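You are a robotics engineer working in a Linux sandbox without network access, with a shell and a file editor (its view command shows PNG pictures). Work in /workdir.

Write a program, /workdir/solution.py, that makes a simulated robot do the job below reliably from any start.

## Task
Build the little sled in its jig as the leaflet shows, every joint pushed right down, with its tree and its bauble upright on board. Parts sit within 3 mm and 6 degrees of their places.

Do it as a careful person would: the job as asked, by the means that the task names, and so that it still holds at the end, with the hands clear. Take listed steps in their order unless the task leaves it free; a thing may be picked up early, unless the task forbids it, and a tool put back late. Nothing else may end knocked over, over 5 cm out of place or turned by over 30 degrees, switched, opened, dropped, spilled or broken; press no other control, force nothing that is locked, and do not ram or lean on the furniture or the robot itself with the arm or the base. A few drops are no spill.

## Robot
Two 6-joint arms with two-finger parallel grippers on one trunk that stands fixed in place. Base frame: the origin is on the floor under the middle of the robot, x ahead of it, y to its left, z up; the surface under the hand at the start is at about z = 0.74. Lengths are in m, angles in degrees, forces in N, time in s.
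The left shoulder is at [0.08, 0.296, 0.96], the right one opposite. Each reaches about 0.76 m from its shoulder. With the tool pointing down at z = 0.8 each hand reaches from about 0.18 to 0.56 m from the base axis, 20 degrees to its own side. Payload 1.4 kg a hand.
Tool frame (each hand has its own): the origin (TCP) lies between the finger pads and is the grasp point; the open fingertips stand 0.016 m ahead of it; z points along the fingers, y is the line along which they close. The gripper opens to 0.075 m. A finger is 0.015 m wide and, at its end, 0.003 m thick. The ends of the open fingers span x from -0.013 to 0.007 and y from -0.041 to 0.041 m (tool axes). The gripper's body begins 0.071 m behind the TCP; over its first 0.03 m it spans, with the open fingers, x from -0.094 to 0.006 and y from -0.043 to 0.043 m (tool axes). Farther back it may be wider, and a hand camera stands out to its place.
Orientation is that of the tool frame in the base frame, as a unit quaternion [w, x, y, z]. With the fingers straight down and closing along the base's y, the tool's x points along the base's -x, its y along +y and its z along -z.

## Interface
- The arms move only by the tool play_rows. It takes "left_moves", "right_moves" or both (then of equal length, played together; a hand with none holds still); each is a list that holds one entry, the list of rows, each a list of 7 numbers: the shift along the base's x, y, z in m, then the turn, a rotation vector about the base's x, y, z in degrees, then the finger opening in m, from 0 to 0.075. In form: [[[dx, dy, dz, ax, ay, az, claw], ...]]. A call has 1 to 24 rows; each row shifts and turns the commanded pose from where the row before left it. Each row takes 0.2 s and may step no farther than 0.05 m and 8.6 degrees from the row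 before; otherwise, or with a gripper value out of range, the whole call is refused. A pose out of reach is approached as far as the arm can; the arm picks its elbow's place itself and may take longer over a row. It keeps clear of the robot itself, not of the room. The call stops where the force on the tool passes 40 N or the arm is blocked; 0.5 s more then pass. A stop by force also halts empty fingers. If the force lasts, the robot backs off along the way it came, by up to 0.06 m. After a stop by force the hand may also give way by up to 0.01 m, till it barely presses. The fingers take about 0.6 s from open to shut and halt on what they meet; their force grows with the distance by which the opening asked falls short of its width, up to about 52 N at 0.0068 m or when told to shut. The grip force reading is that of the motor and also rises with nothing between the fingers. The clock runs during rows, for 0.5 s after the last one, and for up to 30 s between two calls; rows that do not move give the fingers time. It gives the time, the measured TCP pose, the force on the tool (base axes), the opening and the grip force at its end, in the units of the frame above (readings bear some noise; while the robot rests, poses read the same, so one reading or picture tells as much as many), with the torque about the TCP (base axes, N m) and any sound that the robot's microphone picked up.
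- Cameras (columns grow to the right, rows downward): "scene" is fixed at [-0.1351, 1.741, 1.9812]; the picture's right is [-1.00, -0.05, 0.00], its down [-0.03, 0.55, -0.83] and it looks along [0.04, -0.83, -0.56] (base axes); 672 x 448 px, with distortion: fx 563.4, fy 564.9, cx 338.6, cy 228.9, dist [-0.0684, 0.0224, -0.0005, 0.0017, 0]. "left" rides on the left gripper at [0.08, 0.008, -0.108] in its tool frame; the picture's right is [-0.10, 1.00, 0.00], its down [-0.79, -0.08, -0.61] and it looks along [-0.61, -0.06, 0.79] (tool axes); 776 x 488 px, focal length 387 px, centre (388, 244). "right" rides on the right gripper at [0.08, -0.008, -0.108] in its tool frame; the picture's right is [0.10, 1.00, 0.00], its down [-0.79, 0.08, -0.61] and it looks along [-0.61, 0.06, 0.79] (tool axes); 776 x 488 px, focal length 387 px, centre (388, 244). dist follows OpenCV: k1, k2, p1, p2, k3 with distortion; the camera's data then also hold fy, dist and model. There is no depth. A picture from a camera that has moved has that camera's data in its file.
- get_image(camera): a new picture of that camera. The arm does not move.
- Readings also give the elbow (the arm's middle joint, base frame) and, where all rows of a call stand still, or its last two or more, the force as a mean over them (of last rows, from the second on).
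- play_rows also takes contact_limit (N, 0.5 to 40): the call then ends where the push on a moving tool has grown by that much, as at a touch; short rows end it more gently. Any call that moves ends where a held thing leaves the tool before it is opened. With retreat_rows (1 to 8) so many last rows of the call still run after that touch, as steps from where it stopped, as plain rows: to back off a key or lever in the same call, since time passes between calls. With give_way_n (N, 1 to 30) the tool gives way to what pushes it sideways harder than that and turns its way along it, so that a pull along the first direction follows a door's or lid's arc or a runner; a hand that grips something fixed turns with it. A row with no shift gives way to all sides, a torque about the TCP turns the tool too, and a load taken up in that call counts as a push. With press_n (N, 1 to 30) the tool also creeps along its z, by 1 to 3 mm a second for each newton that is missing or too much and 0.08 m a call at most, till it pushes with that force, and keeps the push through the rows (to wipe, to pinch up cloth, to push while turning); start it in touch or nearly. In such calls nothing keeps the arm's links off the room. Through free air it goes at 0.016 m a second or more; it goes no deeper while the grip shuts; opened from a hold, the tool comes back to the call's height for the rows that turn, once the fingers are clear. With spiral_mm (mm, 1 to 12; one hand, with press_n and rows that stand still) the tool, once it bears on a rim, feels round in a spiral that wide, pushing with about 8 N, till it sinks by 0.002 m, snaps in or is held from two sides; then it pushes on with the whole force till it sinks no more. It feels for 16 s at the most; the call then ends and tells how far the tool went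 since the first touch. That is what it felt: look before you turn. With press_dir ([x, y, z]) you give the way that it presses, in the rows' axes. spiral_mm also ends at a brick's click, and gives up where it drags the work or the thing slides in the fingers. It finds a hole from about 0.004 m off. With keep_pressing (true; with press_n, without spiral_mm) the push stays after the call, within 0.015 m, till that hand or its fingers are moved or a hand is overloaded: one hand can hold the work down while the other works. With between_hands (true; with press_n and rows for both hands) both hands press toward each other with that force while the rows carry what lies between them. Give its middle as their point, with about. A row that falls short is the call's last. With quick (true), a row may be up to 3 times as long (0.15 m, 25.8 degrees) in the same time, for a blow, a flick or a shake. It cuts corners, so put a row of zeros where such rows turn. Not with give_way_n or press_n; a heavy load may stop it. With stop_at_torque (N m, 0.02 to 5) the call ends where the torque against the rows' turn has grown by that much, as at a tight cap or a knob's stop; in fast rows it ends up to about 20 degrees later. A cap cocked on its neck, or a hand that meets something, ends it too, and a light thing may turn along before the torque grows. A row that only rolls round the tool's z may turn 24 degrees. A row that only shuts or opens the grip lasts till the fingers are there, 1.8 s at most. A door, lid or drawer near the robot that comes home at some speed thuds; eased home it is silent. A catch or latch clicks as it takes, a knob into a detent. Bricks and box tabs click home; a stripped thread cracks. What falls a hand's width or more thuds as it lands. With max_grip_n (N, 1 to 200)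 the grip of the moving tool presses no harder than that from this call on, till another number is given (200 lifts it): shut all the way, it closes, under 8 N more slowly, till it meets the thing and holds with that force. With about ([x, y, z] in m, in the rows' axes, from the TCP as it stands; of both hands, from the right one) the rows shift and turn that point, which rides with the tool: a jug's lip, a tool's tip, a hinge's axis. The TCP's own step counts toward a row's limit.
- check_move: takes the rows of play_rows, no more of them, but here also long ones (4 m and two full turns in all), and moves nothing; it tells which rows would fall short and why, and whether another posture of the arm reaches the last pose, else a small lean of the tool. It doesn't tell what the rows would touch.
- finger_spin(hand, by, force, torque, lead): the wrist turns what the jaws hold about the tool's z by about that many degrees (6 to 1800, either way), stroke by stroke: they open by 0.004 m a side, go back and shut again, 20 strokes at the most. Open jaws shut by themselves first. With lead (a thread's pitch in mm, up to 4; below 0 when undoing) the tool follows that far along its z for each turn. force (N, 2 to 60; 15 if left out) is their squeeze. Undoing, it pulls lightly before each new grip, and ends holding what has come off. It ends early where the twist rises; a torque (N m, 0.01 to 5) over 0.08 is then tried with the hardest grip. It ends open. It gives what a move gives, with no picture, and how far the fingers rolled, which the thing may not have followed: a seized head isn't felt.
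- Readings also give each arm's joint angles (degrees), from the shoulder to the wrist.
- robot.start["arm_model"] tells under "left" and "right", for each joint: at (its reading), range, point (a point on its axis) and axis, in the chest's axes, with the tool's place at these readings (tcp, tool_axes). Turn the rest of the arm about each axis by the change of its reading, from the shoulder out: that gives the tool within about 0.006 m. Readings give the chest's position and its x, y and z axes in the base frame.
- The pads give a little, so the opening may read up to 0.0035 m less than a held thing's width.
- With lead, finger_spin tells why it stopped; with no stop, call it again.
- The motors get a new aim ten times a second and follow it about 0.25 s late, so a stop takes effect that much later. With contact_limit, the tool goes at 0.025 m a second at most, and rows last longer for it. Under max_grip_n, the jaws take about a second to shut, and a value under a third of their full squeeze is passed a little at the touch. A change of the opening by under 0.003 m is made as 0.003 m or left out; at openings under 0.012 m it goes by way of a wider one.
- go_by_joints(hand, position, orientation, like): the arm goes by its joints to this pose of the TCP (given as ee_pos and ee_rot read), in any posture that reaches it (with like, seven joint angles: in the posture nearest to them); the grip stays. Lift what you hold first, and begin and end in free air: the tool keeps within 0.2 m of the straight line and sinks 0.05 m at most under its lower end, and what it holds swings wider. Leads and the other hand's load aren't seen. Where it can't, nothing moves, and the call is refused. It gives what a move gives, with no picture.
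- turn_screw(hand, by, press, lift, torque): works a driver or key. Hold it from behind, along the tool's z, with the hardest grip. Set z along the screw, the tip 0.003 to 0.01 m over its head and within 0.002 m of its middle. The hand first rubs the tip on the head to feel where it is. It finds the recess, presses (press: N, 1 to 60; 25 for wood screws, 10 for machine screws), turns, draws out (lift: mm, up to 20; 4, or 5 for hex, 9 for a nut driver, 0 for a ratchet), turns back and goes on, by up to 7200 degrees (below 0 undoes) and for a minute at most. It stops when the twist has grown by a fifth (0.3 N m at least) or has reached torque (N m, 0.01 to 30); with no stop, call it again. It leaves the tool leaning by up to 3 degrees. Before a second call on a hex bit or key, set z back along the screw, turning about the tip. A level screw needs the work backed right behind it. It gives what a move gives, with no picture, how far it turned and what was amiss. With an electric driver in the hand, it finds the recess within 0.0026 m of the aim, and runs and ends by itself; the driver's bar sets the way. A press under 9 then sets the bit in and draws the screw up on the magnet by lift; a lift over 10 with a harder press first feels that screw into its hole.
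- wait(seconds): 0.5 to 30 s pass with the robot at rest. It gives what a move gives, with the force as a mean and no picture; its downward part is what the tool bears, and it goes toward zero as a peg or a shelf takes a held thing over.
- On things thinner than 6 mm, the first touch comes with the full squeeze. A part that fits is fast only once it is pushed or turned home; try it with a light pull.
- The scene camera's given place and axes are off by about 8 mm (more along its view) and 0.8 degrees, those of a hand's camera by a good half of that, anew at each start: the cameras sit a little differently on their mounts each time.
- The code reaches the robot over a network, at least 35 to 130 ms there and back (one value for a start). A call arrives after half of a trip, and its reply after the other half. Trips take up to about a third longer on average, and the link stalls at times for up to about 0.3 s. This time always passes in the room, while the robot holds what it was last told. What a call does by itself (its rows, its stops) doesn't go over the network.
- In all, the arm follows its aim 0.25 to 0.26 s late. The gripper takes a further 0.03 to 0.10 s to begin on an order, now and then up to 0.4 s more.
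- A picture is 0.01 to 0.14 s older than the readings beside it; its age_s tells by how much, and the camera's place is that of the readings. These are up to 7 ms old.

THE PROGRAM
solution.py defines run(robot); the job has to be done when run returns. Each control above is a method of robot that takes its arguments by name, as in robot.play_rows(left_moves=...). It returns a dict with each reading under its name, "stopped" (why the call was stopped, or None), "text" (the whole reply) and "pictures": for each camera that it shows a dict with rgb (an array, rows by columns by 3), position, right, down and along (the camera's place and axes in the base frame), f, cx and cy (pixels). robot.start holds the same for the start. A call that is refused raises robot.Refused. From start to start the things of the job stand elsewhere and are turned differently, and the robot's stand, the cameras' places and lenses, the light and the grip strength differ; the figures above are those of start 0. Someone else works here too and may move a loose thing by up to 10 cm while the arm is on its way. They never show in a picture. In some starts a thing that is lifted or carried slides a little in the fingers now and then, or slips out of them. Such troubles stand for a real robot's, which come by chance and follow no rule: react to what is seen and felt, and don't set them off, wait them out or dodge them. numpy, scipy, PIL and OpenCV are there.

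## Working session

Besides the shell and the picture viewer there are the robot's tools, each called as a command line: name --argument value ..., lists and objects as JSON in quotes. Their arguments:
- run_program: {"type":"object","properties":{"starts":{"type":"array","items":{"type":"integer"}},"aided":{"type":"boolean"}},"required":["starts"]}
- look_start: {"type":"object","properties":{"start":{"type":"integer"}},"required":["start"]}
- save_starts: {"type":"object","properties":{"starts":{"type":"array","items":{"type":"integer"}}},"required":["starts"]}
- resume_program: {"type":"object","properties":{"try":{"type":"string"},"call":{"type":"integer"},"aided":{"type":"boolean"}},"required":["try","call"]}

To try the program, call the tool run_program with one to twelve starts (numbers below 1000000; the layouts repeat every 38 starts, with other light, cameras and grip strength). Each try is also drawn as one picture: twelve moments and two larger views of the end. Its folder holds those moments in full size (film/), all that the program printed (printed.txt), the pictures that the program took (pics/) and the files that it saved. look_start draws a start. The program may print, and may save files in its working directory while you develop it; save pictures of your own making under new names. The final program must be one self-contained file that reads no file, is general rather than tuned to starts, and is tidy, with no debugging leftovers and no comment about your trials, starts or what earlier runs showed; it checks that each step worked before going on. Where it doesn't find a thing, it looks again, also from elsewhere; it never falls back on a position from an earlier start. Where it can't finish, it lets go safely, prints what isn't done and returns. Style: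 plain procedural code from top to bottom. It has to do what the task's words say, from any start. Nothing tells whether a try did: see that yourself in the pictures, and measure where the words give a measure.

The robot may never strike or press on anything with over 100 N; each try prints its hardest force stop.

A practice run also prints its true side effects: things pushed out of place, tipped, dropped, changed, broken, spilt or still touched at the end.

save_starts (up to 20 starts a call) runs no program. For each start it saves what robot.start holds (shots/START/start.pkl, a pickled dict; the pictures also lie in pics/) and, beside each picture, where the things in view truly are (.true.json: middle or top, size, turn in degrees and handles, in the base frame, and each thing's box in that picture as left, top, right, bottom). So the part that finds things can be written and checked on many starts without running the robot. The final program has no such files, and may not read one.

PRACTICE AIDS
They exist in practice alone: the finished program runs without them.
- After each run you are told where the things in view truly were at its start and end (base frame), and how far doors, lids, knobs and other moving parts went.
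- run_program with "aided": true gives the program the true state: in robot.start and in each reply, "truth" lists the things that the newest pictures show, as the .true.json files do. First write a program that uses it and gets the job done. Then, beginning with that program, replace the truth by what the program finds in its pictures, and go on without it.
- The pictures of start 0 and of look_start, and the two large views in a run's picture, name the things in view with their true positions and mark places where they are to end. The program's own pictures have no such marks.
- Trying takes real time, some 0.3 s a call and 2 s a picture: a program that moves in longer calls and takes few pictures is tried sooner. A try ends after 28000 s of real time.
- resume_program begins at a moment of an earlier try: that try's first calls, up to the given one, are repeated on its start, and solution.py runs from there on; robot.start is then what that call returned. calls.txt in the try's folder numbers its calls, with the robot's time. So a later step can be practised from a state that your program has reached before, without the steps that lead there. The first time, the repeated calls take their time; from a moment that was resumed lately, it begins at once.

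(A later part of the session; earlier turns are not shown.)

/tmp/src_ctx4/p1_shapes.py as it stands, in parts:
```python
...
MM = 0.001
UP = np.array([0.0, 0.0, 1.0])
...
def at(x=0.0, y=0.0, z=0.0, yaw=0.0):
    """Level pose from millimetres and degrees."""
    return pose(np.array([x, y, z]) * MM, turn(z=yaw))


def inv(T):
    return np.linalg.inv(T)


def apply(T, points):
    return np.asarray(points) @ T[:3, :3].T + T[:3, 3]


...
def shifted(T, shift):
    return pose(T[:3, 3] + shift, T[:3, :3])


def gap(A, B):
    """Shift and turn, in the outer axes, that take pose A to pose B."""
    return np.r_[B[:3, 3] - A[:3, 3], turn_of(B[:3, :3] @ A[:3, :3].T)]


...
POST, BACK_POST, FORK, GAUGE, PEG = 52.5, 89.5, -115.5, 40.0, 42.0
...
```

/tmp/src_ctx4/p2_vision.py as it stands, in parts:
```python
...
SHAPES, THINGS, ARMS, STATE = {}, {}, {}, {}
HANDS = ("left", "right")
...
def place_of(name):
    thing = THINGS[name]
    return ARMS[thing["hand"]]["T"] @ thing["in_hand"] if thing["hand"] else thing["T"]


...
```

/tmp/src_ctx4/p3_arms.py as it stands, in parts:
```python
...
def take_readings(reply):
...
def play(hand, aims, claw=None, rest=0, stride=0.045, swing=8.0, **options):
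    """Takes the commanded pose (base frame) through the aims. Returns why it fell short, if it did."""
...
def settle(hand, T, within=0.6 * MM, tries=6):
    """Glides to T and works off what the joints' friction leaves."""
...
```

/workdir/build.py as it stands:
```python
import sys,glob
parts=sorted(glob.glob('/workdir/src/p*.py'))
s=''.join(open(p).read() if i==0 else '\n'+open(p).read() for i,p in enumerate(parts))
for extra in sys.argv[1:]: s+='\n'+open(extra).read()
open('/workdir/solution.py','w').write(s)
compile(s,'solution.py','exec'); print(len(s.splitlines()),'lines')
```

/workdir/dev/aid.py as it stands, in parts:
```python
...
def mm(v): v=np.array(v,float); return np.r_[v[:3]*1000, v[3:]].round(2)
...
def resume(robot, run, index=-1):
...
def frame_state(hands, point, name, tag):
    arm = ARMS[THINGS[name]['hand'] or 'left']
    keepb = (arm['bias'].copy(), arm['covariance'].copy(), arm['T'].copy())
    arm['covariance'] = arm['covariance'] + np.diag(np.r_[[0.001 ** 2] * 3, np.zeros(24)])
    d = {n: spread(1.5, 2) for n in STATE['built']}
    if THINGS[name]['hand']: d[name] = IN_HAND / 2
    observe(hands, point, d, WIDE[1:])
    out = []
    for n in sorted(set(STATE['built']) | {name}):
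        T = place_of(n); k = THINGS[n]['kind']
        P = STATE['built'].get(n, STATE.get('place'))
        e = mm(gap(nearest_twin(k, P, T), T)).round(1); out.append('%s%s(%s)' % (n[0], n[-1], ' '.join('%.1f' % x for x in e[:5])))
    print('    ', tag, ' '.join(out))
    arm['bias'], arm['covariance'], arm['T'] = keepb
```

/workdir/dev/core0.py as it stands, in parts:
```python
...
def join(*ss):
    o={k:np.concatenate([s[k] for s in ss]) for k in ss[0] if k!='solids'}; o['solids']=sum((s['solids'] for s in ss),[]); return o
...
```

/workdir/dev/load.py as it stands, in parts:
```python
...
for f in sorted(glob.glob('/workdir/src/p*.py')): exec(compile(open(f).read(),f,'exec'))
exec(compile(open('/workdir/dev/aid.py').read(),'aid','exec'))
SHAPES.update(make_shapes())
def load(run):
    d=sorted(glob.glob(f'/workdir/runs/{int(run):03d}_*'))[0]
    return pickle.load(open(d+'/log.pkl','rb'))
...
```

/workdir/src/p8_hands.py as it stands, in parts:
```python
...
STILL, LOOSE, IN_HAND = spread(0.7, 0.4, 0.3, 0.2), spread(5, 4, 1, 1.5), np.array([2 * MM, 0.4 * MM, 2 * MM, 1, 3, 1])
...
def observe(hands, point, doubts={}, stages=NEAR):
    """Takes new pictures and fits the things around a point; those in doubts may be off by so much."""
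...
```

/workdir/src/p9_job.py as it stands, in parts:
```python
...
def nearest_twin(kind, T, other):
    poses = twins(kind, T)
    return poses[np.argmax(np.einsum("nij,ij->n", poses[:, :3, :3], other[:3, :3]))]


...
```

```bash
cd /workdir; cat runs/024_start3/printed.txt | cut -c1-200; for e in 10 11 12; do echo "--- e$e"; cat exp/e$e.py; done; cat runs/022_start3/printed.txt | cut -c1-220 | head -60
```

```text
(0, 0, 0) [-0.9 -1.3] [16.] [-3.6  1.1  0.9]      b1(-0.4 -0.6 16.1 -0.3 -0.2) r1(-2.2 0.3 0.3 -0.1 0.2) r2(0.0 -0.1 -0.0 -0.3 -0.0)
(0, 0, 3) [-0.2  0.5] [15.  14.9 14.9 14.8] [-1.5 -0.   2. ]      b1(-0.3 -0.2 15.6 -0.2 -0.2) r1(-2.1 0.4 0.2 -0.0 0.2) r2(0.1 0.0 -0.2 -0.4 0.0)
(0, 0, 5) [-0.6  1.7] [12.8 12.8 12.6 12.6] [0.8 0.2 3.7]      b1(-0.4 1.2 13.9 0.1 -0.1) r1(-2.1 0.4 0.2 -0.0 0.2) r2(0.0 0.1 -0.1 -1.7 0.0)
(0, 0, 0) [-0.2  1.3] [13.3] [-5.8  2.1 -0.3]      b1(-0.5 1.1 13.9 -0.0 -0.1) r1(-2.1 0.4 0.2 -0.1 0.2) r2(-0.1 -0.1 0.0 -1.8 0.0)
(1, 0, 0) [0.1 1.5] [13.5] [-2.3  0.8  0.2]      b1(-0.3 1.1 13.8 -0.1 -0.3) r1(-2.0 0.4 0.2 -0.1 0.1) r2(0.1 -0.0 -0.0 -1.8 0.0)
(-1, 0, 0) [-3.5 -0.1] [14.4] [-1.5  0.3 -0.7]      b1(-2.8 1.1 14.5 -0.0 0.3) r1(-4.4 0.2 0.9 -0.1 0.5) r2(-2.5 0.0 0.8 -1.7 0.2)
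(0, 0, 0) [-1.9  1. ] [14.] [ 0.  -1.   1.3]
(0, 0.8, 0) [-1.5  2.2] [13.8] [-1.1 -0.5  0.3]      b1(-2.1 1.2 13.9 -0.0 0.1) r1(-4.1 0.2 0.8 -0.2 0.5) r2(-1.8 0.1 0.2 -1.7 0.1)
(0, -0.8, 0) [-2.3 -0.8] [14.1] [-1.6  1.1  1.2]      b1(-1.7 1.0 13.9 0.0 0.1) r1(-3.6 0.2 0.6 -0.1 0.4) r2(-1.3 -0.1 0.1 -1.8 0.1)
(0, 0, 0) [-1.7  0.6] [14.2] [-1.   0.5 -0.1]      b1(-1.6 1.2 14.2 0.2 0.2) r1(-3.5 0.2 0.6 -0.2 0.4) r2(-1.3 0.1 0.4 -1.7 0.2)
(0, 0, 3) [-2.3  1. ] [12.3 12.3] [0.5 0.  2.2]      b1(-1.6 1.6 13.3 -0.1 0.0) r1(-3.5 0.2 0.6 -0.1 0.4) r2(-1.1 0.1 0.0 -2.2 -0.0)
(2, 0, 3) [0.4 2.6] [12.2 12.2] [-3.9  1.   1.8]      b1(-0.3 1.6 13.0 -0.0 -0.4) r1(-1.9 0.2 0.1 -0.1 0.1) r2(0.1 0.0 -0.0 -2.4 -0.0)
(-2, 0, 3) [-3.6  0.5] [11.9 11.8] [ 1.7 -0.1  3.1]      b1(-1.5 1.7 12.9 -0.2 0.2) r1(-2.9 0.2 0.4 -0.1 0.3) r2(-1.0 -0.0 0.1 -2.5 -0.0)
(0, 1.5, 3) [-0.8  3.8] [11.3 11.4] [-1.1  0.3  2.7]      b1(-1.3 2.0 12.5 -0.1 0.2) r1(-2.9 0.2 0.4 -0.1 0.3) r2(-0.9 0.0 0.0 -2.8 -0.0)
(0, -1.5, 3) [-1.8 -0.4] [12. 12.] [-1.   2.1  1.9]      b1(-1.2 1.8 12.5 -0.1 0.5) r1(-2.9 0.1 0.5 -0.1 0.3) r2(-0.8 -0.1 0.0 -2.7 -0.0)
(0, 0, 3) [-1.5  1.1] [11.7 11.5] [0.3 0.  2.3]      b1(-1.2 2.0 12.3 -0.2 0.4) r1(-2.9 0.2 0.4 -0.1 0.3) r2(-0.7 -0.0 0.1 -2.9 -0.0)
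(2, 0, 3) [0.4 2.7] [11.3 11.4] [-2.9  1.7  2.7]      b1(-0.2 2.1 12.2 -0.1 0.1) r1(-1.7 0.2 0.1 -0.1 0.1) r2(0.1 -0.0 0.0 -3.0 -0.0)
(-2, 0, 3) [-3.5  1.1] [10.8 10.9] [0.3 0.9 2.1]      b1(-0.8 2.2 11.9 -0.2 -0.2) r1(-2.1 0.1 0.2 -0.0 0.1) r2(-0.3 -0.1 0.1 -3.2 -0.0)
(0, 1.5, 3) [-0.7  3.5] [10.3 10.3] [-0.2  0.5  2.5]      b1(-0.7 2.6 11.5 -0.1 -0.2) r1(-2.2 0.2 0.2 -0.1 0.1) r2(-0.3 -0.0 0.1 -3.4 -0.0)
(0, -1.5, 3) [-1.7 -0. ] [10.9 10.8] [0.4 2.2 3.4]      b1(-0.7 2.5 11.5 -0.1 0.0) r1(-2.2 0.2 0.2 -0.0 0.1) r2(-0.3 -0.1 0.1 -3.4 -0.0)
(0, 0, 0) [-0.4  2.2] [12.6] [ 2.7 -1.3 -0.3]      b1(-0.4 2.5 12.2 -0.0 0.0) r1(-2.1 0.2 0.2 -0.1 0.1) r2(0.1 -0.0 0.8 -3.4 -0.1)
--- e10
def frame_state(hands, point, name, tag):
    d={n: spread(1.5,2) for n in STATE['built']}; d[name]=IN_HAND/2
    observe(hands,point,d,WIDE[1:])
    out=[]
    for n in sorted(STATE['built'])+[name]:
        T=place_of(n); k=THINGS[n]['kind']
        P=STATE['built'].get(n, STATE['place'])
        e=mm(gap(nearest_twin(k,P,T),T)).round(1); out.append('%s%s %s'%(n[0],n[-1],e[[0,1,2,3,5]]))
    print('    ',tag,' '.join(out))
def go(robot):
    resume(robot,15,301); hand='left'; name='bearer 2'; arm=ARMS[hand]; thing=THINGS[name]
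    STATE['place']=place=at(-POST,0,38); point=apply(place,(0,0,0.016))
    frame_state(HANDS,point,name,'start')
    goal=drift_of('bearer',place)@nearest_twin('bearer',place,place_of(name)); print(mm(twist_of(goal)))
    grip=goal@inv(thing['in_hand'])
    for h in (21,19,17):
        for i in range(5):
            nudge(hand,shifted(grip,UP*h*MM)); e=mm(gap(grip,arm['T'])); print(h,e.round(1))
            if norm(e[:2])<0.6 and abs(e[2]-h)<1: break
    frame_state(HANDS,point,name,'low')
    grip=goal@inv(thing['in_hand']); side=np.zeros(2)
    for F in (1,3,5,7,9,11,13,15,17,19,21,12,5,1):
        offset=UP*(arm['T'][2,3]-grip[2,3]-0.5*MM)
        play(hand,[loaded_aim(hand,shifted(grip,offset),np.r_[side,-F],point+offset)],rest=1,stride=0.008)
        e=mm(gap(grip,arm['T'])); print('F',F,side.round(1),e.round(1),arm['force'].round(1))
        side=(side-0.1*e[:2]).clip(-3,3)
        keepb=(arm['bias'].copy(),arm['covariance'].copy(),arm['T'].copy())
        arm['covariance']=arm['covariance']+np.diag(np.r_[[0.001**2]*3,np.zeros(24)])
        frame_state(HANDS,point,name,''); arm['bias'],arm['covariance'],arm['T']=keepb
        keep('F%d'%F)
--- e11
def go(robot):
    resume(robot,20); hand='left'; name='bearer 1'; arm=ARMS[hand]; thing=THINGS[name]
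    STATE['place']=place=at(POST,0,38); point=apply(place,(0,0,0.016))
    frame_state(HANDS,point,name,'start')
    grip=at(-0.6)@place@inv(thing['in_hand'])
    for top in (5,9,13,19):
        for h in list(np.arange((arm['T'][2,3]-grip[2,3])/MM+2,top,2))+[top]:
            settle(hand,shifted(grip,UP*h*MM),tries=2)
        print('up',mm(gap(grip,arm['T'])).round(1)[:4],arm['force'].round(1),end=''); frame_state(HANDS,point,name,'')
        out=[]
        for i in range(26):
            e=gap(arm['T'],grip)[:3]*(0.5,0.5,0)-UP*2*MM
            play(hand,[shifted(arm['aim'],inv(STATE['base'])[:3,:3]@e)],rest=2)
            out.append('%.1f:%.0f'%((arm['T'][2,3]-grip[2,3])/MM,arm['force'][2]))
            if arm['force'][2]>13: break
        print('  h:F',' '.join(out)); frame_state(HANDS,point,name,'in')
        play(hand,[reading_for(hand,shifted(grip,UP*max(0,arm['T'][2,3]-grip[2,3])))],stride=0.008)
--- e12
def rock(hand, grip, point, force, roll, yaw, pitch=0, side=(0,0)):
    arm=ARMS[hand]; off=UP*(arm['T'][2,3]-grip[2,3]); aims=[]
    for a in list(np.radians(np.arange(45,361,45)))+[None]:
        R=turn(roll*np.sin(a),pitch*np.sin(2*a),yaw*np.cos(a)) if a is not None else np.eye(3)
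        T=pose(point+off)@pose(R=R)@pose(-point)@grip
        aims.append(loaded_aim(hand,T,np.r_[side,-force],point+off))
    return play(hand,aims,rest=1,stride=0.03)
def go(robot):
    resume(robot,15,301); hand='left'; name='bearer 2'; arm=ARMS[hand]; thing=THINGS[name]
    STATE['place']=place=at(-POST,0,38); point=apply(place,(0,0,0.010))
    for trial,(dx,dy,roll,yaw) in enumerate([(0,0,1.5,1.5),(1,1,1.5,1.5),(-1,1,0,2),(1,-1,2,0),(-1,-1,1.5,1.5),(1,1,0,0)]):
        goal=drift_of('bearer',place)@nearest_twin('bearer',place,place_of(name))
        grip=goal@inv(thing['in_hand']); g2=shifted(grip,np.array([dx,dy,0])*MM)
        settle(hand,shifted(g2,UP*23*MM))
        frame_state(HANDS,point,name,'T%d'%trial)
        out=[]
        for h in (20,17,14,11,8,5,2):
            settle(hand,shifted(g2,UP*h*MM),0.7*MM,2); e=mm(gap(grip,arm['T'])); out.append('%.1f,%.1f,%.1f'%tuple(e[:3]))
            if e[2]>h+1.3: break
        print('  down',*out); out=[]
        for F in (2,2,3,4,5,7,9):
            rock(hand,grip,point,F,roll,yaw); e=mm(gap(grip,arm['T'])); out.append('%d:%.1f,%.1f,%.1f'%(F,*e[:3]))
            if e[2]<0.7: break
        print('  rock',*out)
        ease_off(hand,grip,point,F,np.zeros(2)); frame_state(HANDS,point,name,'in')
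        for h in np.arange(e[2]+2,23,3): settle(hand,shifted(grip,UP*h*MM),tries=2)
     T0 b1(-0.7 1.1 0.4 0.0 -0.3) b2(-1.3 1.8 22.7 0.3 -0.2) r1(-0.7 -0.3 0.2 -1.8 -0.0) r2(-1.0 -0.3 0.2 -1.9 0.0)
  down -0.5,0.3,19.9 0.9,-0.0,17.1 0.6,-0.9,15.6
  rock 2:0.5,-1.4,15.3 2:0.3,-1.5,14.9 3:0.3,-1.6,14.7 4:0.0,-1.2,13.7 5:0.0,-1.1,12.4 7:-0.0,-1.7,10.3 9:-0.2,-1.7,7.5
     in b1(-0.3 0.2 1.3 1.6 -0.3) b2(-0.2 1.0 8.5 -0.1 -0.2) r1(-0.3 0.0 -0.0 0.2 -0.0) r2(-0.6 -0.1 -0.0 -0.3 0.0)
     T1 b1(-1.0 -0.2 4.8 2.4 3.0) b2(0.2 0.9 22.2 0.4 0.1) r1(-0.5 -2.3 -0.4 -1.5 -1.3) r2(-2.7 0.0 5.3 -1.0 2.7)
  down 0.3,0.7,18.9 0.3,-0.0,17.3 1.2,1.4,15.0 1.1,0.8,14.1
  rock 2:-0.2,-0.6,13.7 2:-0.3,-0.8,13.6 3:-0.1,-0.4,13.4 4:-0.2,-0.6,12.6 5:-0.6,-1.5,11.2 7:-1.1,-1.8,9.5 9:-1.1,-1.8,7.9
     in b1(-0.6 0.3 1.6 1.8 -0.2) b2(-0.4 0.9 8.6 0.4 -0.2) r1(-0.6 -0.0 0.2 0.2 0.0) r2(-0.8 0.0 0.1 -0.2 0.0)
     T2 b1(0.2 -0.2 5.7 1.0 -0.7) b2(-1.5 0.9 23.2 0.0 -0.1) r1(-0.1 -1.7 1.5 -1.4 -2.7) r2(-1.5 -0.2 -1.5 -0.8 -2.2)
  down -1.1,0.7,20.7 -1.2,-0.8,17.1 -0.5,0.3,14.6 -0.3,0.1,14.2
  rock 2:0.1,-0.8,14.2 2:-0.7,-1.2,14.2 3:-0.1,-1.1,13.9 4:-0.4,-0.4,13.3 5:-0.5,-1.2,13.3 7:-0.2,-1.8,12.4 9:-0.8,-1.8,8.8
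     in b1(-0.7 0.4 1.7 2.0 -0.4) b2(-0.6 0.8 9.4 0.3 -0.2) r1(-0.7 0.1 0.1 -0.0 -0.0) r2(-0.9 0.2 0.0 0.0 0.0)
     T3 b1(-0.2 0.3 3.1 1.8 1.5) b2(0.4 0.7 21.0 0.5 -0.2) r1(0.0 -0.1 -0.1 -0.2 -0.0) r2(-1.3 -0.2 3.3 -0.2 1.9)
  down 1.1,-1.1,21.0 0.9,-1.4,17.4 1.0,-1.1,16.6
  rock 2:0.2,-1.9,16.9 2:0.1,-1.4,16.3 3:-0.2,-2.0,16.0 4:-0.4,-1.1,14.5 5:-0.5,-1.4,13.1 7:-1.0,-1.8,10.6 9:-0.6,-0.9,8.0
     in b1(-0.8 0.3 1.4 1.6 -0.3) b2(-0.6 0.8 8.4 0.1 -0.2) r1(-0.7 -0.0 0.0 0.2 -0.0) r2(-1.1 0.0 0.1 -0.3 0.0)
     T4 b1(-1.4 0.2 1.9 2.2 -0.3) b2(-0.8 1.0 21.7 0.4 -0.2) r1(-3.8 -0.4 6.2 -0.7 3.4) r2(-1.7 0.1 0.2 0.3 0.1)
  down -0.7,-1.2,21.6
  rock 2:-2.4,-0.3,15.2 2:-0.4,-0.9,13.1 3:0.6,0.2,12.6 4:0.2,-0.8,10.6 5:-0.1,-1.9,8.4 7:-0.2,-1.8,7.2 9:-0.1,-1.8,6.2
     in b1(-0.5 0.1 1.4 1.6 -0.6) b2(-0.3 -0.1 7.0 0.7 -0.7) r1(-0.4 0.2 0.2 0.8 0.2) r2(-0.8 -0.3 0.0 -0.3 0.0)
     T5 b1(1.9 -1.0 2.0 0.3 0.0) b2(0.1 1.9 21.6 0.4 -0.1) r1(0.1 -0.1 -0.1 -0.2 -0.1) r2(-0.5 1.6 8.6 -0.3 0.4)
  down 1.6,0.8,21.3 1.7,0.8,20.7
  rock 2:-0.1,-1.2,21.2 2:-0.1,-1.3,21.2 3:-0.1,-1.6,21.1 4:-0.3,-1.8,20.7 5:-0.3,-2.3,20.6 7:-0.2,-4.7,17.9 9:-0.5,-5.5,17.0
     in b1(4.5 0.6 4.9 0.3 0.6) b2(-0.2 -3.5 17.3 -0.4 -0.3) r1(0.0 0.0 -0.0 -0.9 -0.0) r2(-0.8 1.7 7.7 4.4 -0.0)
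```

```bash
cd /workdir; cat runs/021_start3/printed.txt | cut -c1-330; echo; cat runs/020_start3/printed.txt | cut -c1-200 | tail -50
```

```text
     start b1(-0.2 -0.8 2.0 2.3 -0.7) r1(-0.2 0.1 0.0 1.2 -0.0) r2(-0.7 -0.1 -0.0 0.8 0.0)
up [-1.2  1.2  3.4 -0.1] [ 0.  -0.5 -0.8]      b1(-1.5 0.8 2.9 -0.1 0.2) r1(-1.1 0.3 -0.0 -0.5 -0.0) r2(-1.9 -0.0 3.2 -1.5 0.4)
  h:F 3.7:-0 3.6:-0 1.4:-0 1.1:0 0.7:2 0.4:1 0.4:2 0.2:4 -0.2:4 -0.3:5 -0.4:5 -0.5:6 -0.6:6 -0.7:7 -0.8:10 -0.9:8 -1.0:8 -1.1:9 -1.5:9 -1.5:10 -1.5:12 -1.8:12 -1.9:12 -2.0:13 -2.1:14
     in b1(0.4 0.3 0.1 -0.2 -0.4) r1(0.2 0.1 -0.0 -0.1 -0.0) r2(0.0 -0.4 0.0 -1.5 0.0)
up [0.5 0.2 9.3 0. ] [ 1.1 -0.1 -0.3]      b1(0.4 0.5 9.0 1.4 -0.2) r1(-0.8 0.3 -0.3 -0.1 -0.0) r2(0.2 0.4 7.6 0.0 -0.0)
  h:F 9.3:2 7.9:-0 7.2:1 6.6:1 6.5:3 6.3:2 6.2:3 6.0:4 5.8:3 5.5:4 5.2:6 4.9:5 4.7:6 4.8:8 4.7:7 4.3:8 4.1:8 3.9:9 3.7:10 3.0:11 2.8:12 2.6:12 2.4:12 2.3:12 2.1:12 2.0:11
     in b1(0.6 0.9 4.8 -1.7 0.2) r1(0.1 0.1 1.8 -1.3 1.0) r2(2.5 -0.2 3.2 -2.5 -2.8)
up [-0.5 -0.2 12.8  0. ] [ 1.9 -0.3 -0.9]      b1(-0.6 -0.4 12.2 1.0 0.0) r1(-0.3 0.2 5.0 -0.3 0.2) r2(1.8 -0.2 3.2 0.0 -2.7)
  h:F 11.8:-0 11.6:-0 10.3:0 9.8:1 9.0:0 7.4:1 7.3:2 7.3:3 7.1:4 6.9:4 6.6:5 6.4:7 6.3:6 6.1:6 5.9:7 5.1:6 4.3:7 4.1:8 3.9:7 3.8:8 3.4:9 3.0:9 2.8:10 2.7:10 2.5:11 2.5:12
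     in b1(0.6 0.6 4.9 -1.5 -0.3) r1(0.2 0.2 1.5 -0.6 0.7) r2(2.4 -0.3 3.2 -2.0 -2.8)
up [ 0.6  0.7 21.6  0.1] [-0.6  0.1 -1.2]      b1(0.5 0.5 21.2 1.2 -0.4) r1(-0.4 0.1 0.0 -0.1 -0.1) r2(2.9 2.1 2.2 1.0 -3.0)
  h:F 20.9:-1 19.2:1 17.8:0 14.9:1 14.7:0 11.3:-0 11.0:1 9.7:0 8.7:2 8.6:3 8.2:3 8.0:4 7.7:4 7.6:4 7.4:4 7.3:5 7.2:4 6.7:6 6.6:6 6.4:8 6.2:7 5.6:7 5.1:9 4.9:9 4.8:9 4.3:10
     in b1(1.4 -0.2 6.5 -2.3 -1.0) r1(0.2 0.1 1.1 0.1 0.7) r2(1.7 -1.8 7.8 -2.4 -0.1)

F 12 40 0 [-0.5  0.4 -2.1  0.1] [-0.8  1.6 11. ]        b1(-0.6 0.8 0.1 -0.0 -0.0) r1(-0.7 0.2 -0.1 -0.9 -0.0) r2(-0.9 -0.2 -0.0 -1.9 0.0)
F -1 0 4 [ 0.4 -0.8  2.9 -0.4] [-0.3 -0.1 -0.7]        b1(-0.4 0.8 2.2 -0.0 -0.0) r1(-0.2 0.3 -0.1 -0.6 -0.0) r2(-0.8 -0.0 2.0 -1.6 0.1)
F 20 40 0 [-1.9 -0.2 -4.1 -0.6] [ 0.3  0.5 19.2]        b1(-0.3 0.6 0.1 -0.2 -0.3) r1(-0.1 0.3 -0.1 -0.2 0.0) r2(-0.6 -0.2 -0.1 -1.6 0.0)
F -1 0 4 [ 0.1 -1.9  3.8 -0.4] [ 5.5 -1.5 -1.5]        b1(-0.6 0.5 2.4 0.8 -0.2) r1(-0.4 0.4 -0.2 -0.1 -0.0) r2(-0.8 0.2 1.4 -0.6 -0.1)
F 28 40 0 [-4.7  0.3 -7.  -1.3] [-0.5  2.9 25.1]        b1(-0.8 0.2 0.0 -0.1 0.3) r1(-0.5 0.2 -0.1 -0.0 -0.0) r2(-0.8 -0.2 -0.0 -1.0 -0.0)
F -1 0 4 [ 0.2 -2.5  3.9 -0.7] [-0.9  0.6 -0.5]        b1(-0.7 -0.9 3.5 1.5 -0.3) r1(-0.4 0.2 3.9 1.4 -0.3) r2(-0.9 -0.2 -0.0 0.9 -0.0)
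F 35 40 0 [ -6.9  -0.1 -13.4  -1.9] [ 0.9  1.3 29.3]        b1(-4.9 -0.3 -6.9 1.2 0.7) r1(-0.7 -3.1 1.5 0.2 -0.5) r2(-0.3 0.2 -0.0 1.1 -0.5)
F -1 0 4 [ 0.3 -3.1  4.  -1. ] [-0.2  0.4 -0.2]        b1(-0.4 -1.4 4.0 2.0 -0.3) r1(-0.2 -0.2 0.2 1.4 -0.1) r2(-0.7 -0.1 0.2 1.6 -0.0)
```

```bash
cd /workdir; python3 - <<'E'
s=open('dev/aid.py').read()
s=s.replace("""' '.join('%.1f' % x for x in e[:5])))""","""' '.join('%.1f' % x for x in e[:6])))""")
open('dev/aid.py','w').write(s)
E
cat > exp/e15.py <<'E'
def go(robot):
    resume(robot,23,38); hand='left'; name='bearer 1'; arm=ARMS[hand]; thing=THINGS[name]
    STATE['place']=place=at(POST,0,38); point=apply(place,(0,0,0.010))
    G=lambda: nearest_twin('bearer',place,place_of(name))@inv(thing['in_hand'])
    frame_state(HANDS,point,name,'start')
    for dx,dy in [(-1,3),(-1,-3),(-4,0),(3.5,0),(-0.5,0),(-0.5,1.2)]:
        for _ in range(2):
            settle(hand,shifted(G(),np.array([dx,dy,22])*MM)); observe(HANDS,point,{name:IN_HAND/3})
        g=shifted(G(),np.array([dx,dy,0])*MM); out=[]
        for h in np.arange(20,3,-2):
            settle(hand,shifted(g,UP*h*MM),0.7*MM,2); e=mm(gap(G(),arm['T'])); out.append('%.1f,%.1f,%.1f'%tuple(e[:3]))
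            if e[2]>h+2: break
        print((dx,dy),*out,'aim lead',mm(gap(arm['read'],arm['aim'])).round(1))
        frame_state(HANDS,point,name,'in')
        for h in np.arange(e[2]+2,23,3): settle(hand,shifted(g,UP*h*MM),tries=2)
        frame_state(HANDS,point,name,'out')
E
python3 build.py dev/aid.py exp/e15.py; grep -n "" runs/023_start3/calls.txt | sed -n '224,230p'
```

```text
1926 lines
224:224 261.5 s play_rows
225:225 261.6 s get_image
226:226 261.8 s get_image
227:227 263.1 s play_rows
228:228 264.1 s play_rows
229:229 265.1 s play_rows
230:230 266.2 s play_rows
```

resume_program --try "023_start3" --call 226

```text
start 3: the program ran to its end; ended at 373 s after 146 calls; force stops 0; side effects: sledge bearer is still touched; picture: runs/025_start3/film.png
truly, at the start (base frame, m): sled runner middle [0.459, 0.228, 0.778], turned -94.0 degrees; sled runner middle [0.456, 0.183, 0.778], turned -94.0 degrees; cross bearer middle [0.313, 0.247, 0.756], turned 91.0 degrees; cross bearer middle [0.46, 0.31, 0.76], turned -94.0 degrees; backrest middle [0.539, 0.305, 0.784], turned -94.0 degrees; narrow slat middle [0.393, -0.106, 0.756], turned -103.0 degrees; narrow slat middle [0.366, -0.223, 0.756], turned -103.0 degrees; wide slat middle [0.379, -0.165, 0.756], turned -103.0 degrees; tow bar middle [0.58, -0.176, 0.748], turned 94.0 degrees; small bauble middle [0.635, -0.161, 0.772], turned 156.0 degrees; mini yarn tree middle [0.583, -0.274, 0.777], turned 8.0 degrees; green mailer left front ear middle [0.305, -0.463, 0.741], turned to -0.0 degrees (shut 90.0, open 0.0); green mailer left outer wall middle [0.375, -0.445, 0.741], turned to -0.0 degrees (shut 90.0, open 0.0); green mailer left wall top middle [0.375, -0.41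, 0.741], turned to -0.0 degrees (shut 90.0, open 0.0); green mailer left inner wall middle [0.375, -0.376, 0.741], turned to -0.0 degrees (shut 90.0, open 0.0); green mailer front wall middle [0.303, -0.58, 0.741], turned to -0.0 degrees (shut 90.0, open 0.0)
truly, at the end (base frame, m): sled runner middle [0.456, 0.12, 0.782], turned -90.0 degrees; sled runner middle [0.452, 0.039, 0.79], turned -90.0 degrees; cross bearer middle [0.313, 0.247, 0.756], turned 91.0 degrees; cross bearer middle [0.522, 0.079, 0.817], turned -90.0 degrees; backrest middle [0.539, 0.305, 0.784], turned -94.0 degrees; narrow slat middle [0.393, -0.106, 0.756], turned -103.0 degrees; narrow slat middle [0.366, -0.223, 0.756], turned -103.0 degrees; wide slat middle [0.379, -0.165, 0.756], turned -103.0 degrees; tow bar middle [0.58, -0.176, 0.748], turned 94.0 degrees; small bauble middle [0.635, -0.161, 0.772], turned 156.0 degrees; mini yarn tree middle [0.583, -0.274, 0.777], turned 8.0 degrees; slat rest middle [0.379, -0.165, 0.746], turned -103.0 degrees; ornament rack middle [0.522, -0.12, 0.748], turned -90.0 degrees; slotted rack middle [0.472, 0.267, 0.745], turned -94.0 degrees; leaflet middle [0.765, 0.148, 0.873], turned -91.0 degrees; green mailer left inner wall middle [0.375, -0.376, 0.741], turned to -0.0 degrees (shut 90.0, open 0.0)
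truly, parts that move: green mailer left front ear turns from 90 (shut) to 0 (open) degrees: -0 at the start, -0 to -0 on the way, -0 at the end; green mailer left outer wall turns from 90 (shut) to 0 (open) degrees: -0 at the start, -0 to -0 on the way, -0 at the end; green mailer left wall top turns from 90 (shut) to 0 (open) degrees: -0 at the start, -0 to -0 on the way, -0 at the end; green mailer left inner wall turns from 90 (shut) to 0 (open) degrees: -0 at the start, -0 to -0 on the way, -0 at the end; green mailer front wall turns from 90 (shut) to 0 (open) degrees: -0 at the start, -0 to -0 on the way, -0 at the end
     start b1(-2.8 1.2 20.8 0.2 0.2 0.9) r1(-2.7 0.1 0.4 -0.0 0.3 0.0) r2(0.1 0.4 3.2 -0.9 -0.2 0.0)
(-1, 3) -1.3,3.3,20.3 -1.2,2.3,19.6 -0.2,2.4,19.6 aim lead [-0.8  1.5 -9.8  0.6  0.6  0.1]
     in b1(0.1 2.0 20.1 -0.3 -0.3 0.2) r1(-2.4 0.0 0.6 2.4 0.2 -0.1) r2(0.1 -0.2 -0.0 -0.3 0.0 -0.0)
     out b1(-2.2 5.3 20.1 0.7 0.2 -0.0) r1(-2.3 -0.1 0.4 0.1 0.2 -0.0) r2(-0.3 -0.1 -0.0 -0.3 0.0 -0.0)
(-1, -3) -1.9,-2.4,19.6 0.5,-3.5,19.6 0.5,-2.6,19.8 aim lead [ -4.7   0.3 -10.6   0.6   1.6  -0.3]
     in b1(0.8 -3.8 19.9 -0.2 -0.3 0.0) r1(-2.3 -0.0 0.3 -0.2 0.1 -0.0) r2(-0.3 0.0 -0.1 -0.2 -0.0 -0.0)
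     out b1(-3.7 -2.3 19.8 0.0 0.6 0.2) r1(-2.3 -0.0 0.4 -0.1 0.2 -0.0) r2(-0.7 -0.0 -0.1 -0.3 -0.0 -0.0)
(-4, 0) -4.9,-0.0,18.8 0.7,-1.2,23.1 aim lead [ 0.2  0.5 -2.5  0.1  0.4  0. ]
     in b1(1.3 -1.3 23.4 -0.2 -1.0 -0.3) r1(-2.3 -0.0 0.3 -0.2 0.2 -0.0) r2(-0.7 -0.0 -0.1 -0.3 0.0 -0.0)
     out b1(1.3 -1.3 23.4 -0.2 -1.0 -0.3) r1(-2.3 -0.0 0.3 -0.2 0.2 -0.0) r2(-0.7 0.0 -0.1 -0.3 -0.0 -0.0)
(3.5, 0) 3.2,0.1,19.0 3.3,-0.0,19.0 4.1,-0.5,16.7 3.9,0.3,16.0 4.3,2.1,14.4 aim lead [-1.7 -4.3 -8.3  0.3  0.7 -0.4]
     in b1(4.8 2.9 14.6 -0.5 -0.3 0.3) r1(-0.1 -0.0 0.1 -3.2 -0.1 -0.0) r2(0.1 -0.1 0.1 -3.7 -0.0 -0.0)
     out b1(4.5 -0.2 24.1 0.1 -0.4 -0.1) r1(-0.4 -0.0 -0.2 -0.2 -0.1 -0.0) r2(0.8 0.5 7.4 1.0 -0.8 0.0)
(-0.5, 0) -1.4,-0.8,19.0 0.9,-0.8,21.2 aim lead [ 1.8 -1.1 -0.4 -0.4 -0.1  0.1]
     in b1(1.2 -1.6 20.9 -0.5 -0.3 -0.4) r1(-0.5 -0.2 -0.1 -0.1 -0.0 -0.0) r2(-3.0 -0.1 5.0 1.8 -0.6 -0.0)
     out b1(1.2 -1.6 20.9 -0.5 -0.3 -0.4) r1(-0.5 -0.2 -0.0 -0.1 -0.0 -0.0) r2(-2.9 -0.1 5.0 1.8 -0.6 -0.0)
(-0.5, 1.2) -0.4,0.2,22.6 aim lead [-0.3  2.4 -7.3  1.1  0.8  0.2]
     in b1(-0.4 -1.0 22.8 -1.0 -0.3 -0.2) r1(-0.7 -0.0 -0.1 0.0 0.0 0.0) r2(-4.8 -0.3 7.8 0.3 -0.0 -0.4)
     out b1(-0.4 -1.0 22.8 -1.0 -0.3 -0.2) r1(-0.7 -0.0 -0.1 0.0 0.0 0.0) r2(-4.8 -0.3 7.8 0.3 -0.0 -0.4)
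```

```bash
cd /workdir; python3 - <<'E'
import pickle,numpy as np
np.set_printoptions(suppress=True,linewidth=200)
for run,lo,hi in (('022',10,75),('025',85,110)):
    L=pickle.load(open('runs/%s_start3/log.pkl'%run,'rb'))
    out=[]
    for e in L:
        if e['call']=='play_rows' and lo<=e['n']<=hi:
            r=e['r']; out.append('%d:%.1f/%.1f'%(e['n'],(r['left_ee_pos'][2]-0.8)*1000,r['left_contact_force'][2]))
    print(run,' '.join(out))
E
ls runs/025_start3 runs/025_start3/pics | head -30
```

```text
022 10:18.1/0.0 11:18.2/-0.1 12:16.4/-0.3 13:15.4/1.4 14:14.1/1.4 15:13.8/3.0 16:13.5/2.3 17:13.1/3.3 18:12.9/2.7 19:11.9/1.9 20:10.6/3.6 21:8.5/6.9 22:5.7/7.1 23:7.2/0.1 26:7.3/0.5 27:7.2/-0.6 28:8.9/-1.0 29:9.0/-0.5 30:9.8/-1.2 31:12.1/-2.2 32:16.7/-1.5 33:17.4/-0.7 34:20.0/-0.6 35:21.3/-2.2 36:21.0/-0.3 39:17.8/0.4 40:16.8/-1.6 41:16.3/0.4 42:15.2/-1.4 43:13.0/2.1 44:12.9/2.3 45:12.7/2.2 46:11.9/4.1 47:11.6/2.4 48:11.5/2.0 49:11.3/2.2 50:10.5/3.5 51:9.1/4.2 52:7.4/5.9 53:5.7/7.6 54:7.3/1.5 57:7.0/-0.1 58:7.3/0.2 59:8.3/-2.0 60:11.9/-0.6 61:12.0/-1.8 62:12.1/-0.4 63:14.0/-1.6 64:16.0/-1.8 65:17.3/-2.2 66:19.6/-1.2 67:21.0/-0.9 70:18.5/-1.2 71:15.8/-2.3 72:14.9/-1.2 73:12.5/-0.2 74:12.4/0.0 75:12.0/2.3
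025 85:32.0/0.6 88:27.6/-0.5 89:28.4/-0.5 90:28.4/-0.1 91:26.7/0.4 92:26.1/0.9 93:25.6/1.9 94:25.4/1.2 95:24.4/2.3 96:23.8/4.0 99:24.1/1.3 100:23.9/0.4 101:25.2/0.7 102:27.6/-0.6 103:29.1/-0.7 104:34.1/-1.5 107:29.1/-0.3 108:31.8/-1.4 109:31.6/-0.2 110:29.3/-1.0
runs/025_start3:
calls.txt
film
film.png
log.pkl
notes.txt
pics
printed.txt
solution.py

runs/025_start3/pics:
259_right.json
259_right.png
261_left.json
261_left.png
262_right.json
262_right.png
268_left.json
268_left.png
269_right.json
269_right.png
274_left.json
274_left.png
275_right.json
275_right.png
283_left.json
283_left.png
284_right.json
284_right.png
287_left.json
```

```bash
cd /workdir; cat dev/load.py; python3 - <<'E'
import pickle,numpy as np
np.set_printoptions(suppress=True,linewidth=200)
L=pickle.load(open('runs/023_start3/log.pkl','rb'))
print(' '.join('%d:%.1f,%.1f,%.1f'%(e['n'],*(np.array(e['r']['left_ee_pos'])-(0.52,0.08,0.8))*1000) for e in L if e['call']=='play_rows' and 20<=e['n']<=68))
E
ls runs/025_start3/pics/*.png | head -8 | tr '\n' ' '; ls runs/025_start3/pics/*.png | wc -l
```

```text
import glob,pickle,sys,time
for f in sorted(glob.glob('/workdir/src/p*.py')): exec(compile(open(f).read(),f,'exec'))
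exec(compile(open('/workdir/dev/aid.py').read(),'aid','exec'))
SHAPES.update(make_shapes())
def load(run):
    d=sorted(glob.glob(f'/workdir/runs/{int(run):03d}_*'))[0]
    return pickle.load(open(d+'/log.pkl','rb'))
def restore(L,i):
    "state at the i-th picture"
    k=[j for j,e in enumerate(L) if e['call']=='view'][i]; s=L[k-2]
    ARMS.clear(); ARMS.update({h:dict(a) for h,a in s['arms'].items()}); STATE['base']=s['base']; THINGS.clear()
    for n,t in s['things'].items(): THINGS[n]={**t,'shape':SHAPES[t['kind']]}
    STATE.update(s.get('state',{})); v=dict(L[k]['view']); v.update({'rgb':cv2.imdecode(L[k]['jpg'],1)} if 'jpg' in L[k] else {}); v['smooth']=cv2.GaussianBlur(np.sqrt(v['rgb'].astype(np.float32)/255),(0,0),0.7); mask_fingers(v); return v
20:-1.2,-0.4,51.9 23:-2.5,0.3,28.2 24:0.4,-2.1,33.4 25:-3.3,-0.8,27.1 26:-0.5,-2.1,34.3 27:-1.6,-0.7,30.9 28:-1.8,-0.7,31.0 31:-1.5,-0.5,30.3 32:-1.3,-0.1,30.4 33:-1.3,-0.2,30.4 34:-1.1,-0.5,32.1 35:-0.8,0.0,32.5 36:-1.9,-1.9,30.7 39:-1.9,-1.0,29.9 40:-2.0,-1.8,30.0 41:-1.7,-1.4,32.0 42:-1.9,-2.0,31.5 43:-1.6,-1.5,31.4 44:-0.9,-2.1,32.5 47:2.1,-2.9,31.8 48:2.0,-2.5,31.3 49:2.3,-1.8,36.0 50:-0.3,-1.5,30.0 51:-0.2,-1.1,30.4 52:1.0,-1.9,32.2 55:0.8,-1.9,33.9 56:-1.4,-0.7,30.2 57:-1.8,-1.8,30.0 58:-0.7,-1.6,31.8 59:1.3,-1.5,34.4 60:-0.7,-1.0,32.6 61:-0.7,-1.1,30.8 62:-0.1,-1.3,28.9 63:0.3,-2.4,25.7 64:-0.1,-1.2,25.1 65:-0.7,-2.8,25.2 66:0.1,-1.6,25.2 67:-1.3,-2.0,22.8 68:0.7,-0.3,21.0
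runs/025_start3/pics/259_right.png runs/025_start3/pics/261_left.png runs/025_start3/pics/262_right.png runs/025_start3/pics/268_left.png runs/025_start3/pics/269_right.png runs/025_start3/pics/274_left.png runs/025_start3/pics/275_right.png runs/025_start3/pics/283_left.png 51
```

```bash
cd /workdir; python3 - <<'E'
exec(open('dev/load.py').read())
L=load(23)
for e in L:
    if e['call']=='play_rows' and 20<=e['n']<=68 and 'left_moves' in e['kw']:
        r=e['r']; s=np.sum(e['kw']['left_moves'][0],0)
        print(e['n'],'cmd',(s[:3]*1000).round(1),s[3:6].round(2),'pos',((np.array(r['left_ee_pos'])-(0.52,0.08,0.8))*1000).round(1),'F',r['left_contact_force'],'q',r['left_joint angles'])
E
```

```text
20 cmd [  59.3 -230.7   29.8] [-0.03 -1.46  3.22] pos [-1.2 -0.4 51.9] F [0.1, -0.6, -0.1] q [19.0, 53.0, 0.0, 58.3, 65.8, 83.9, 106.9]
23 cmd [ -0.7  -0.9 -20.1] [-0.63  0.19  0.22] pos [-2.5  0.3 28.2] F [-3.7, 1.0, 0.0] q [18.8, 53.9, 0.0, 62.2, 61.1, 83.5, 107.2]
24 cmd [ 1.5 -1.8  3.6] [-0.29 -0.26 -0.2 ] pos [ 0.4 -2.1 33.4] F [-2.0, 1.5, -0.1] q [19.0, 54.1, 0.0, 60.7, 62.1, 83.6, 107.2]
25 cmd [-1.7  0.9 -1.5] [-0.18  0.1  -0.01] pos [-3.3 -0.8 27.1] F [-1.1, 0.4, -0.5] q [18.9, 53.8, 0.0, 62.5, 60.8, 83.3, 107.1]
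26 cmd [ 2.  -0.3  4.5] [-0.   -0.13  0.01] pos [-0.5 -2.1 34.3] F [-1.5, 0.2, -0.9] q [18.9, 53.9, 0.0, 60.9, 62.1, 83.3, 107.1]
27 cmd [-1.   1.  -2.1] [0.05 0.03 0.01] pos [-1.6 -0.7 30.9] F [0.7, -0.9, -0.7] q [18.8, 53.9, 0.0, 61.7, 61.5, 83.3, 107.1]
28 cmd [ 0.1 -1.   1.1] [-0.02 -0.19 -0.16] pos [-1.8 -0.7 31. ] F [-0.7, -0.2, 0.2] q [18.8, 53.9, 0.0, 61.6, 61.6, 83.3, 107.0]
31 cmd [1.  0.1 0.3] [ 0.17 -0.06  1.2 ] pos [-1.5 -0.5 30.3] F [1.0, -0.1, -0.7] q [18.9, 53.7, 0.0, 62.0, 61.3, 83.6, 107.9]
32 cmd [1.  0.1 1.5] [-0.14 -0.02  0.27] pos [-1.3 -0.1 30.4] F [0.0, -0.5, -0.1] q [18.8, 53.7, 0.0, 62.0, 61.3, 83.5, 108.1]
33 cmd [ 0.4 -0.5  0.3] [-0.02  0.05  0.  ] pos [-1.3 -0.2 30.4] F [0.1, 0.1, -0.5] q [18.8, 53.7, 0.0, 62.0, 61.3, 83.5, 108.1]
34 cmd [ 0.6 -0.4  1. ] [-0.05 -0.03  0.  ] pos [-1.1 -0.5 32.1] F [-1.4, 0.2, -0.1] q [18.9, 53.7, 0.0, 61.6, 61.8, 83.5, 108.2]
35 cmd [-0.7  0.2 -1.4] [-0.05 -0.02  0.  ] pos [-0.8  0.  32.5] F [3.8, -0.8, 0.5] q [18.8, 53.7, 0.0, 61.6, 61.8, 83.5, 108.1]
36 cmd [-0.5 -0.5 -0.8] [-0.05 -0.03 -0.01] pos [-1.9 -1.9 30.7] F [2.8, -0.8, -0.2] q [19.0, 53.7, 0.0, 62.0, 61.4, 83.5, 108.3]
39 cmd [ 0.4 -0.1  0.3] [-0.11  0.09  0.94] pos [-1.9 -1.  29.9] F [0.8, 0.2, -1.2] q [19.0, 53.7, 0.0, 62.2, 61.4, 83.5, 109.0]
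40 cmd [ 0.9 -1.6  2. ] [-0.21 -0.34  0.13] pos [-2.  -1.8 30. ] F [1.6, -0.6, -0.5] q [19.0, 53.6, 0.0, 62.3, 61.2, 83.3, 109.2]
41 cmd [0.9 0.2 1.6] [ 0.24 -0.2   0.05] pos [-1.7 -1.4 32. ] F [-1.5, -0.3, -0.6] q [18.9, 53.6, 0.0, 61.9, 61.8, 83.3, 109.3]
42 cmd [ 0.8 -0.4 -0.7] [ 0.03 -0.4  -0.1 ] pos [-1.9 -2.  31.5] F [1.5, -0.3, -0.7] q [19.0, 53.5, 0.0, 62.3, 61.3, 83.4, 109.3]
43 cmd [ 1.   0.8 -2.2] [0.04 0.05 0.06] pos [-1.6 -1.5 31.4] F [-0.6, -1.1, -0.1] q [19.0, 53.5, 0.0, 62.3, 61.3, 83.4, 109.3]
44 cmd [ 1.1 -0.5  0.7] [-0.07 -0.27 -0.02] pos [-0.9 -2.1 32.5] F [-5.5, 1.6, 0.1] q [19.0, 53.5, 0.0, 62.0, 61.4, 83.4, 109.3]
47 cmd [ 0.1  0.5 -1.3] [0.08 0.11 0.77] pos [ 2.1 -2.9 31.8] F [0.4, -0.5, -0.3] q [19.0, 53.5, 0.0, 62.3, 60.4, 83.4, 109.9]
48 cmd [-2.4  1.1  0. ] [0.3  0.61 0.14] pos [ 2.  -2.5 31.3] F [1.7, -0.1, 0.2] q [19.0, 53.3, 0.0, 62.7, 60.0, 83.4, 110.1]
49 cmd [-1.5  0.6  0.6] [ 0.31  0.61 -0.03] pos [ 2.3 -1.8 36. ] F [-0.6, 1.0, 0.1] q [19.0, 53.4, 0.0, 61.3, 61.8, 83.7, 110.4]
50 cmd [-1.8 -0.3 -4.6] [-0.22  0.17 -0.45] pos [-0.3 -1.5 30. ] F [1.6, 0.7, 0.3] q [19.1, 53.4, 0.0, 62.7, 60.7, 83.7, 110.1]
51 cmd [0.9 0.1 1.6] [-0.18 -0.08  0.07] pos [-0.2 -1.1 30.4] F [-1.4, 0.0, -0.8] q [18.9, 53.4, 0.0, 62.6, 60.8, 83.4, 110.0]
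52 cmd [ 0.7 -0.4  1. ] [ 0.12 -0.16 -0.04] pos [ 1.  -1.9 32.2] F [-0.2, 0.2, 0.4] q [19.0, 53.4, 0.0, 62.2, 61.0, 83.5, 110.1]
55 cmd [-1.1  0.4 -0.2] [-0.14  0.1  -0.99] pos [ 0.8 -1.9 33.9] F [0.1, 0.5, 0.5] q [19.0, 53.7, 0.0, 61.2, 61.8, 83.5, 109.0]
56 cmd [-1.2  0.3 -1.1] [-0.09  0.12  0.12] pos [-1.4 -0.7 30.2] F [5.8, -1.5, -1.6] q [18.8, 53.6, 0.0, 62.3, 61.1, 83.2, 109.1]
57 cmd [ 0.9 -0.6  0.7] [ 0.15 -0.16 -0.1 ] pos [-1.8 -1.8 30. ] F [-0.3, 0.5, -0.2] q [19.0, 53.7, 0.0, 62.2, 61.2, 83.4, 109.1]
58 cmd [1.7 0.3 2.6] [-0.15 -0.35  0.09] pos [-0.7 -1.6 31.8] F [-2.1, 1.1, -1.2] q [19.0, 53.3, 0.0, 62.4, 61.0, 83.5, 109.1]
59 cmd [ 0.4 -0.1 -0.1] [-0.09  0.11  0.04] pos [ 1.3 -1.5 34.4] F [-1.1, -0.6, -0.2] q [18.9, 53.4, 0.0, 61.8, 61.2, 83.5, 109.0]
60 cmd [-3.1 -0.  -3.7] [ 0.12  0.67 -0.01] pos [-0.7 -1.  32.6] F [-0.9, 1.1, 0.3] q [18.9, 53.4, 0.0, 62.2, 61.3, 83.4, 109.1]
61 cmd [ 0.4 -0.6 -3.4] [-0.07 -0.14 -0.04] pos [-0.7 -1.1 30.8] F [-1.7, -0.1, 0.0] q [18.9, 53.6, 0.0, 62.2, 61.1, 83.4, 109.1]
62 cmd [ 0.5 -0.5 -1. ] [-0.06 -0.11 -0.03] pos [-0.1 -1.3 28.9] F [0.7, 1.3, -0.2] q [18.9, 53.9, 0.0, 62.0, 61.1, 83.4, 109.1]
63 cmd [ 0.1 -0.3 -3. ] [-0.1  -0.23 -0.03] pos [ 0.3 -2.4 25.7] F [-0.5, -0.1, 0.1] q [18.9, 54.0, 0.0, 62.8, 59.8, 83.1, 109.0]
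64 cmd [-0.6  1.   0.5] [0.37 0.15 0.07] pos [-0.1 -1.2 25.1] F [-6.1, 1.0, 0.3] q [18.9, 53.8, 0.0, 63.3, 59.6, 83.3, 109.0]
65 cmd [-0.2 -0.2 -3.3] [0.11 0.05 0.05] pos [-0.7 -2.8 25.2] F [-1.8, 0.4, 1.5] q [19.0, 53.8, 0.0, 63.2, 59.5, 83.2, 109.1]
66 cmd [ 0.9  1.6 -2.5] [0.2  0.13 0.14] pos [ 0.1 -1.6 25.2] F [0.3, -1.0, 2.6] q [18.9, 53.8, 0.0, 63.2, 59.5, 83.3, 109.0]
67 cmd [-3.4  2.   0.2] [ 0.48  0.65 -0.24] pos [-1.3 -2.  22.8] F [-4.9, 1.3, 0.4] q [18.9, 53.8, 0.0, 63.7, 59.2, 83.1, 109.2]
68 cmd [ 4.   0.2 -1.8] [-0.   -0.48 -1.54] pos [ 0.7 -0.3 21. ] F [0.0, 0.5, 0.2] q [18.7, 54.7, 0.0, 62.4, 59.7, 83.4, 107.2]
```

```bash
cd /workdir; cat > exp/e16.py <<'E'
def go(robot):
    resume(robot,23,22); hand='left'; arm=ARMS[hand]
    P=lambda: '%.1f,%.1f,%.1f'%tuple((arm['read'][:3,3]-arm['aim'][:3,3])/MM)
    for d,rest in [((0,0,-8),1),((0,0,3),1),((0,0,-1.5),1),((0,0,3),1),((0,0,-2),1),((1,0,0),1),((0,0,-1),1),((0,0,-1),1),((0,0,-1),1),((0,0,1),1),((0,0,1),1),((0,0,1),1),((0,0,1),1),((0,0,0),1),((0,0,0),1),((0,0,0),4)]:
        play(hand,[shifted(arm['aim'],np.array(d)*MM)],rest=rest); out=[P()]
        for s in (0.5,0.5,2):
            take_readings(robot.wait(seconds=s)); out.append(P())
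        print(d,*out,arm['force'].round(1))
E
python3 build.py dev/aid.py exp/e16.py
```

```text
1918 lines
```

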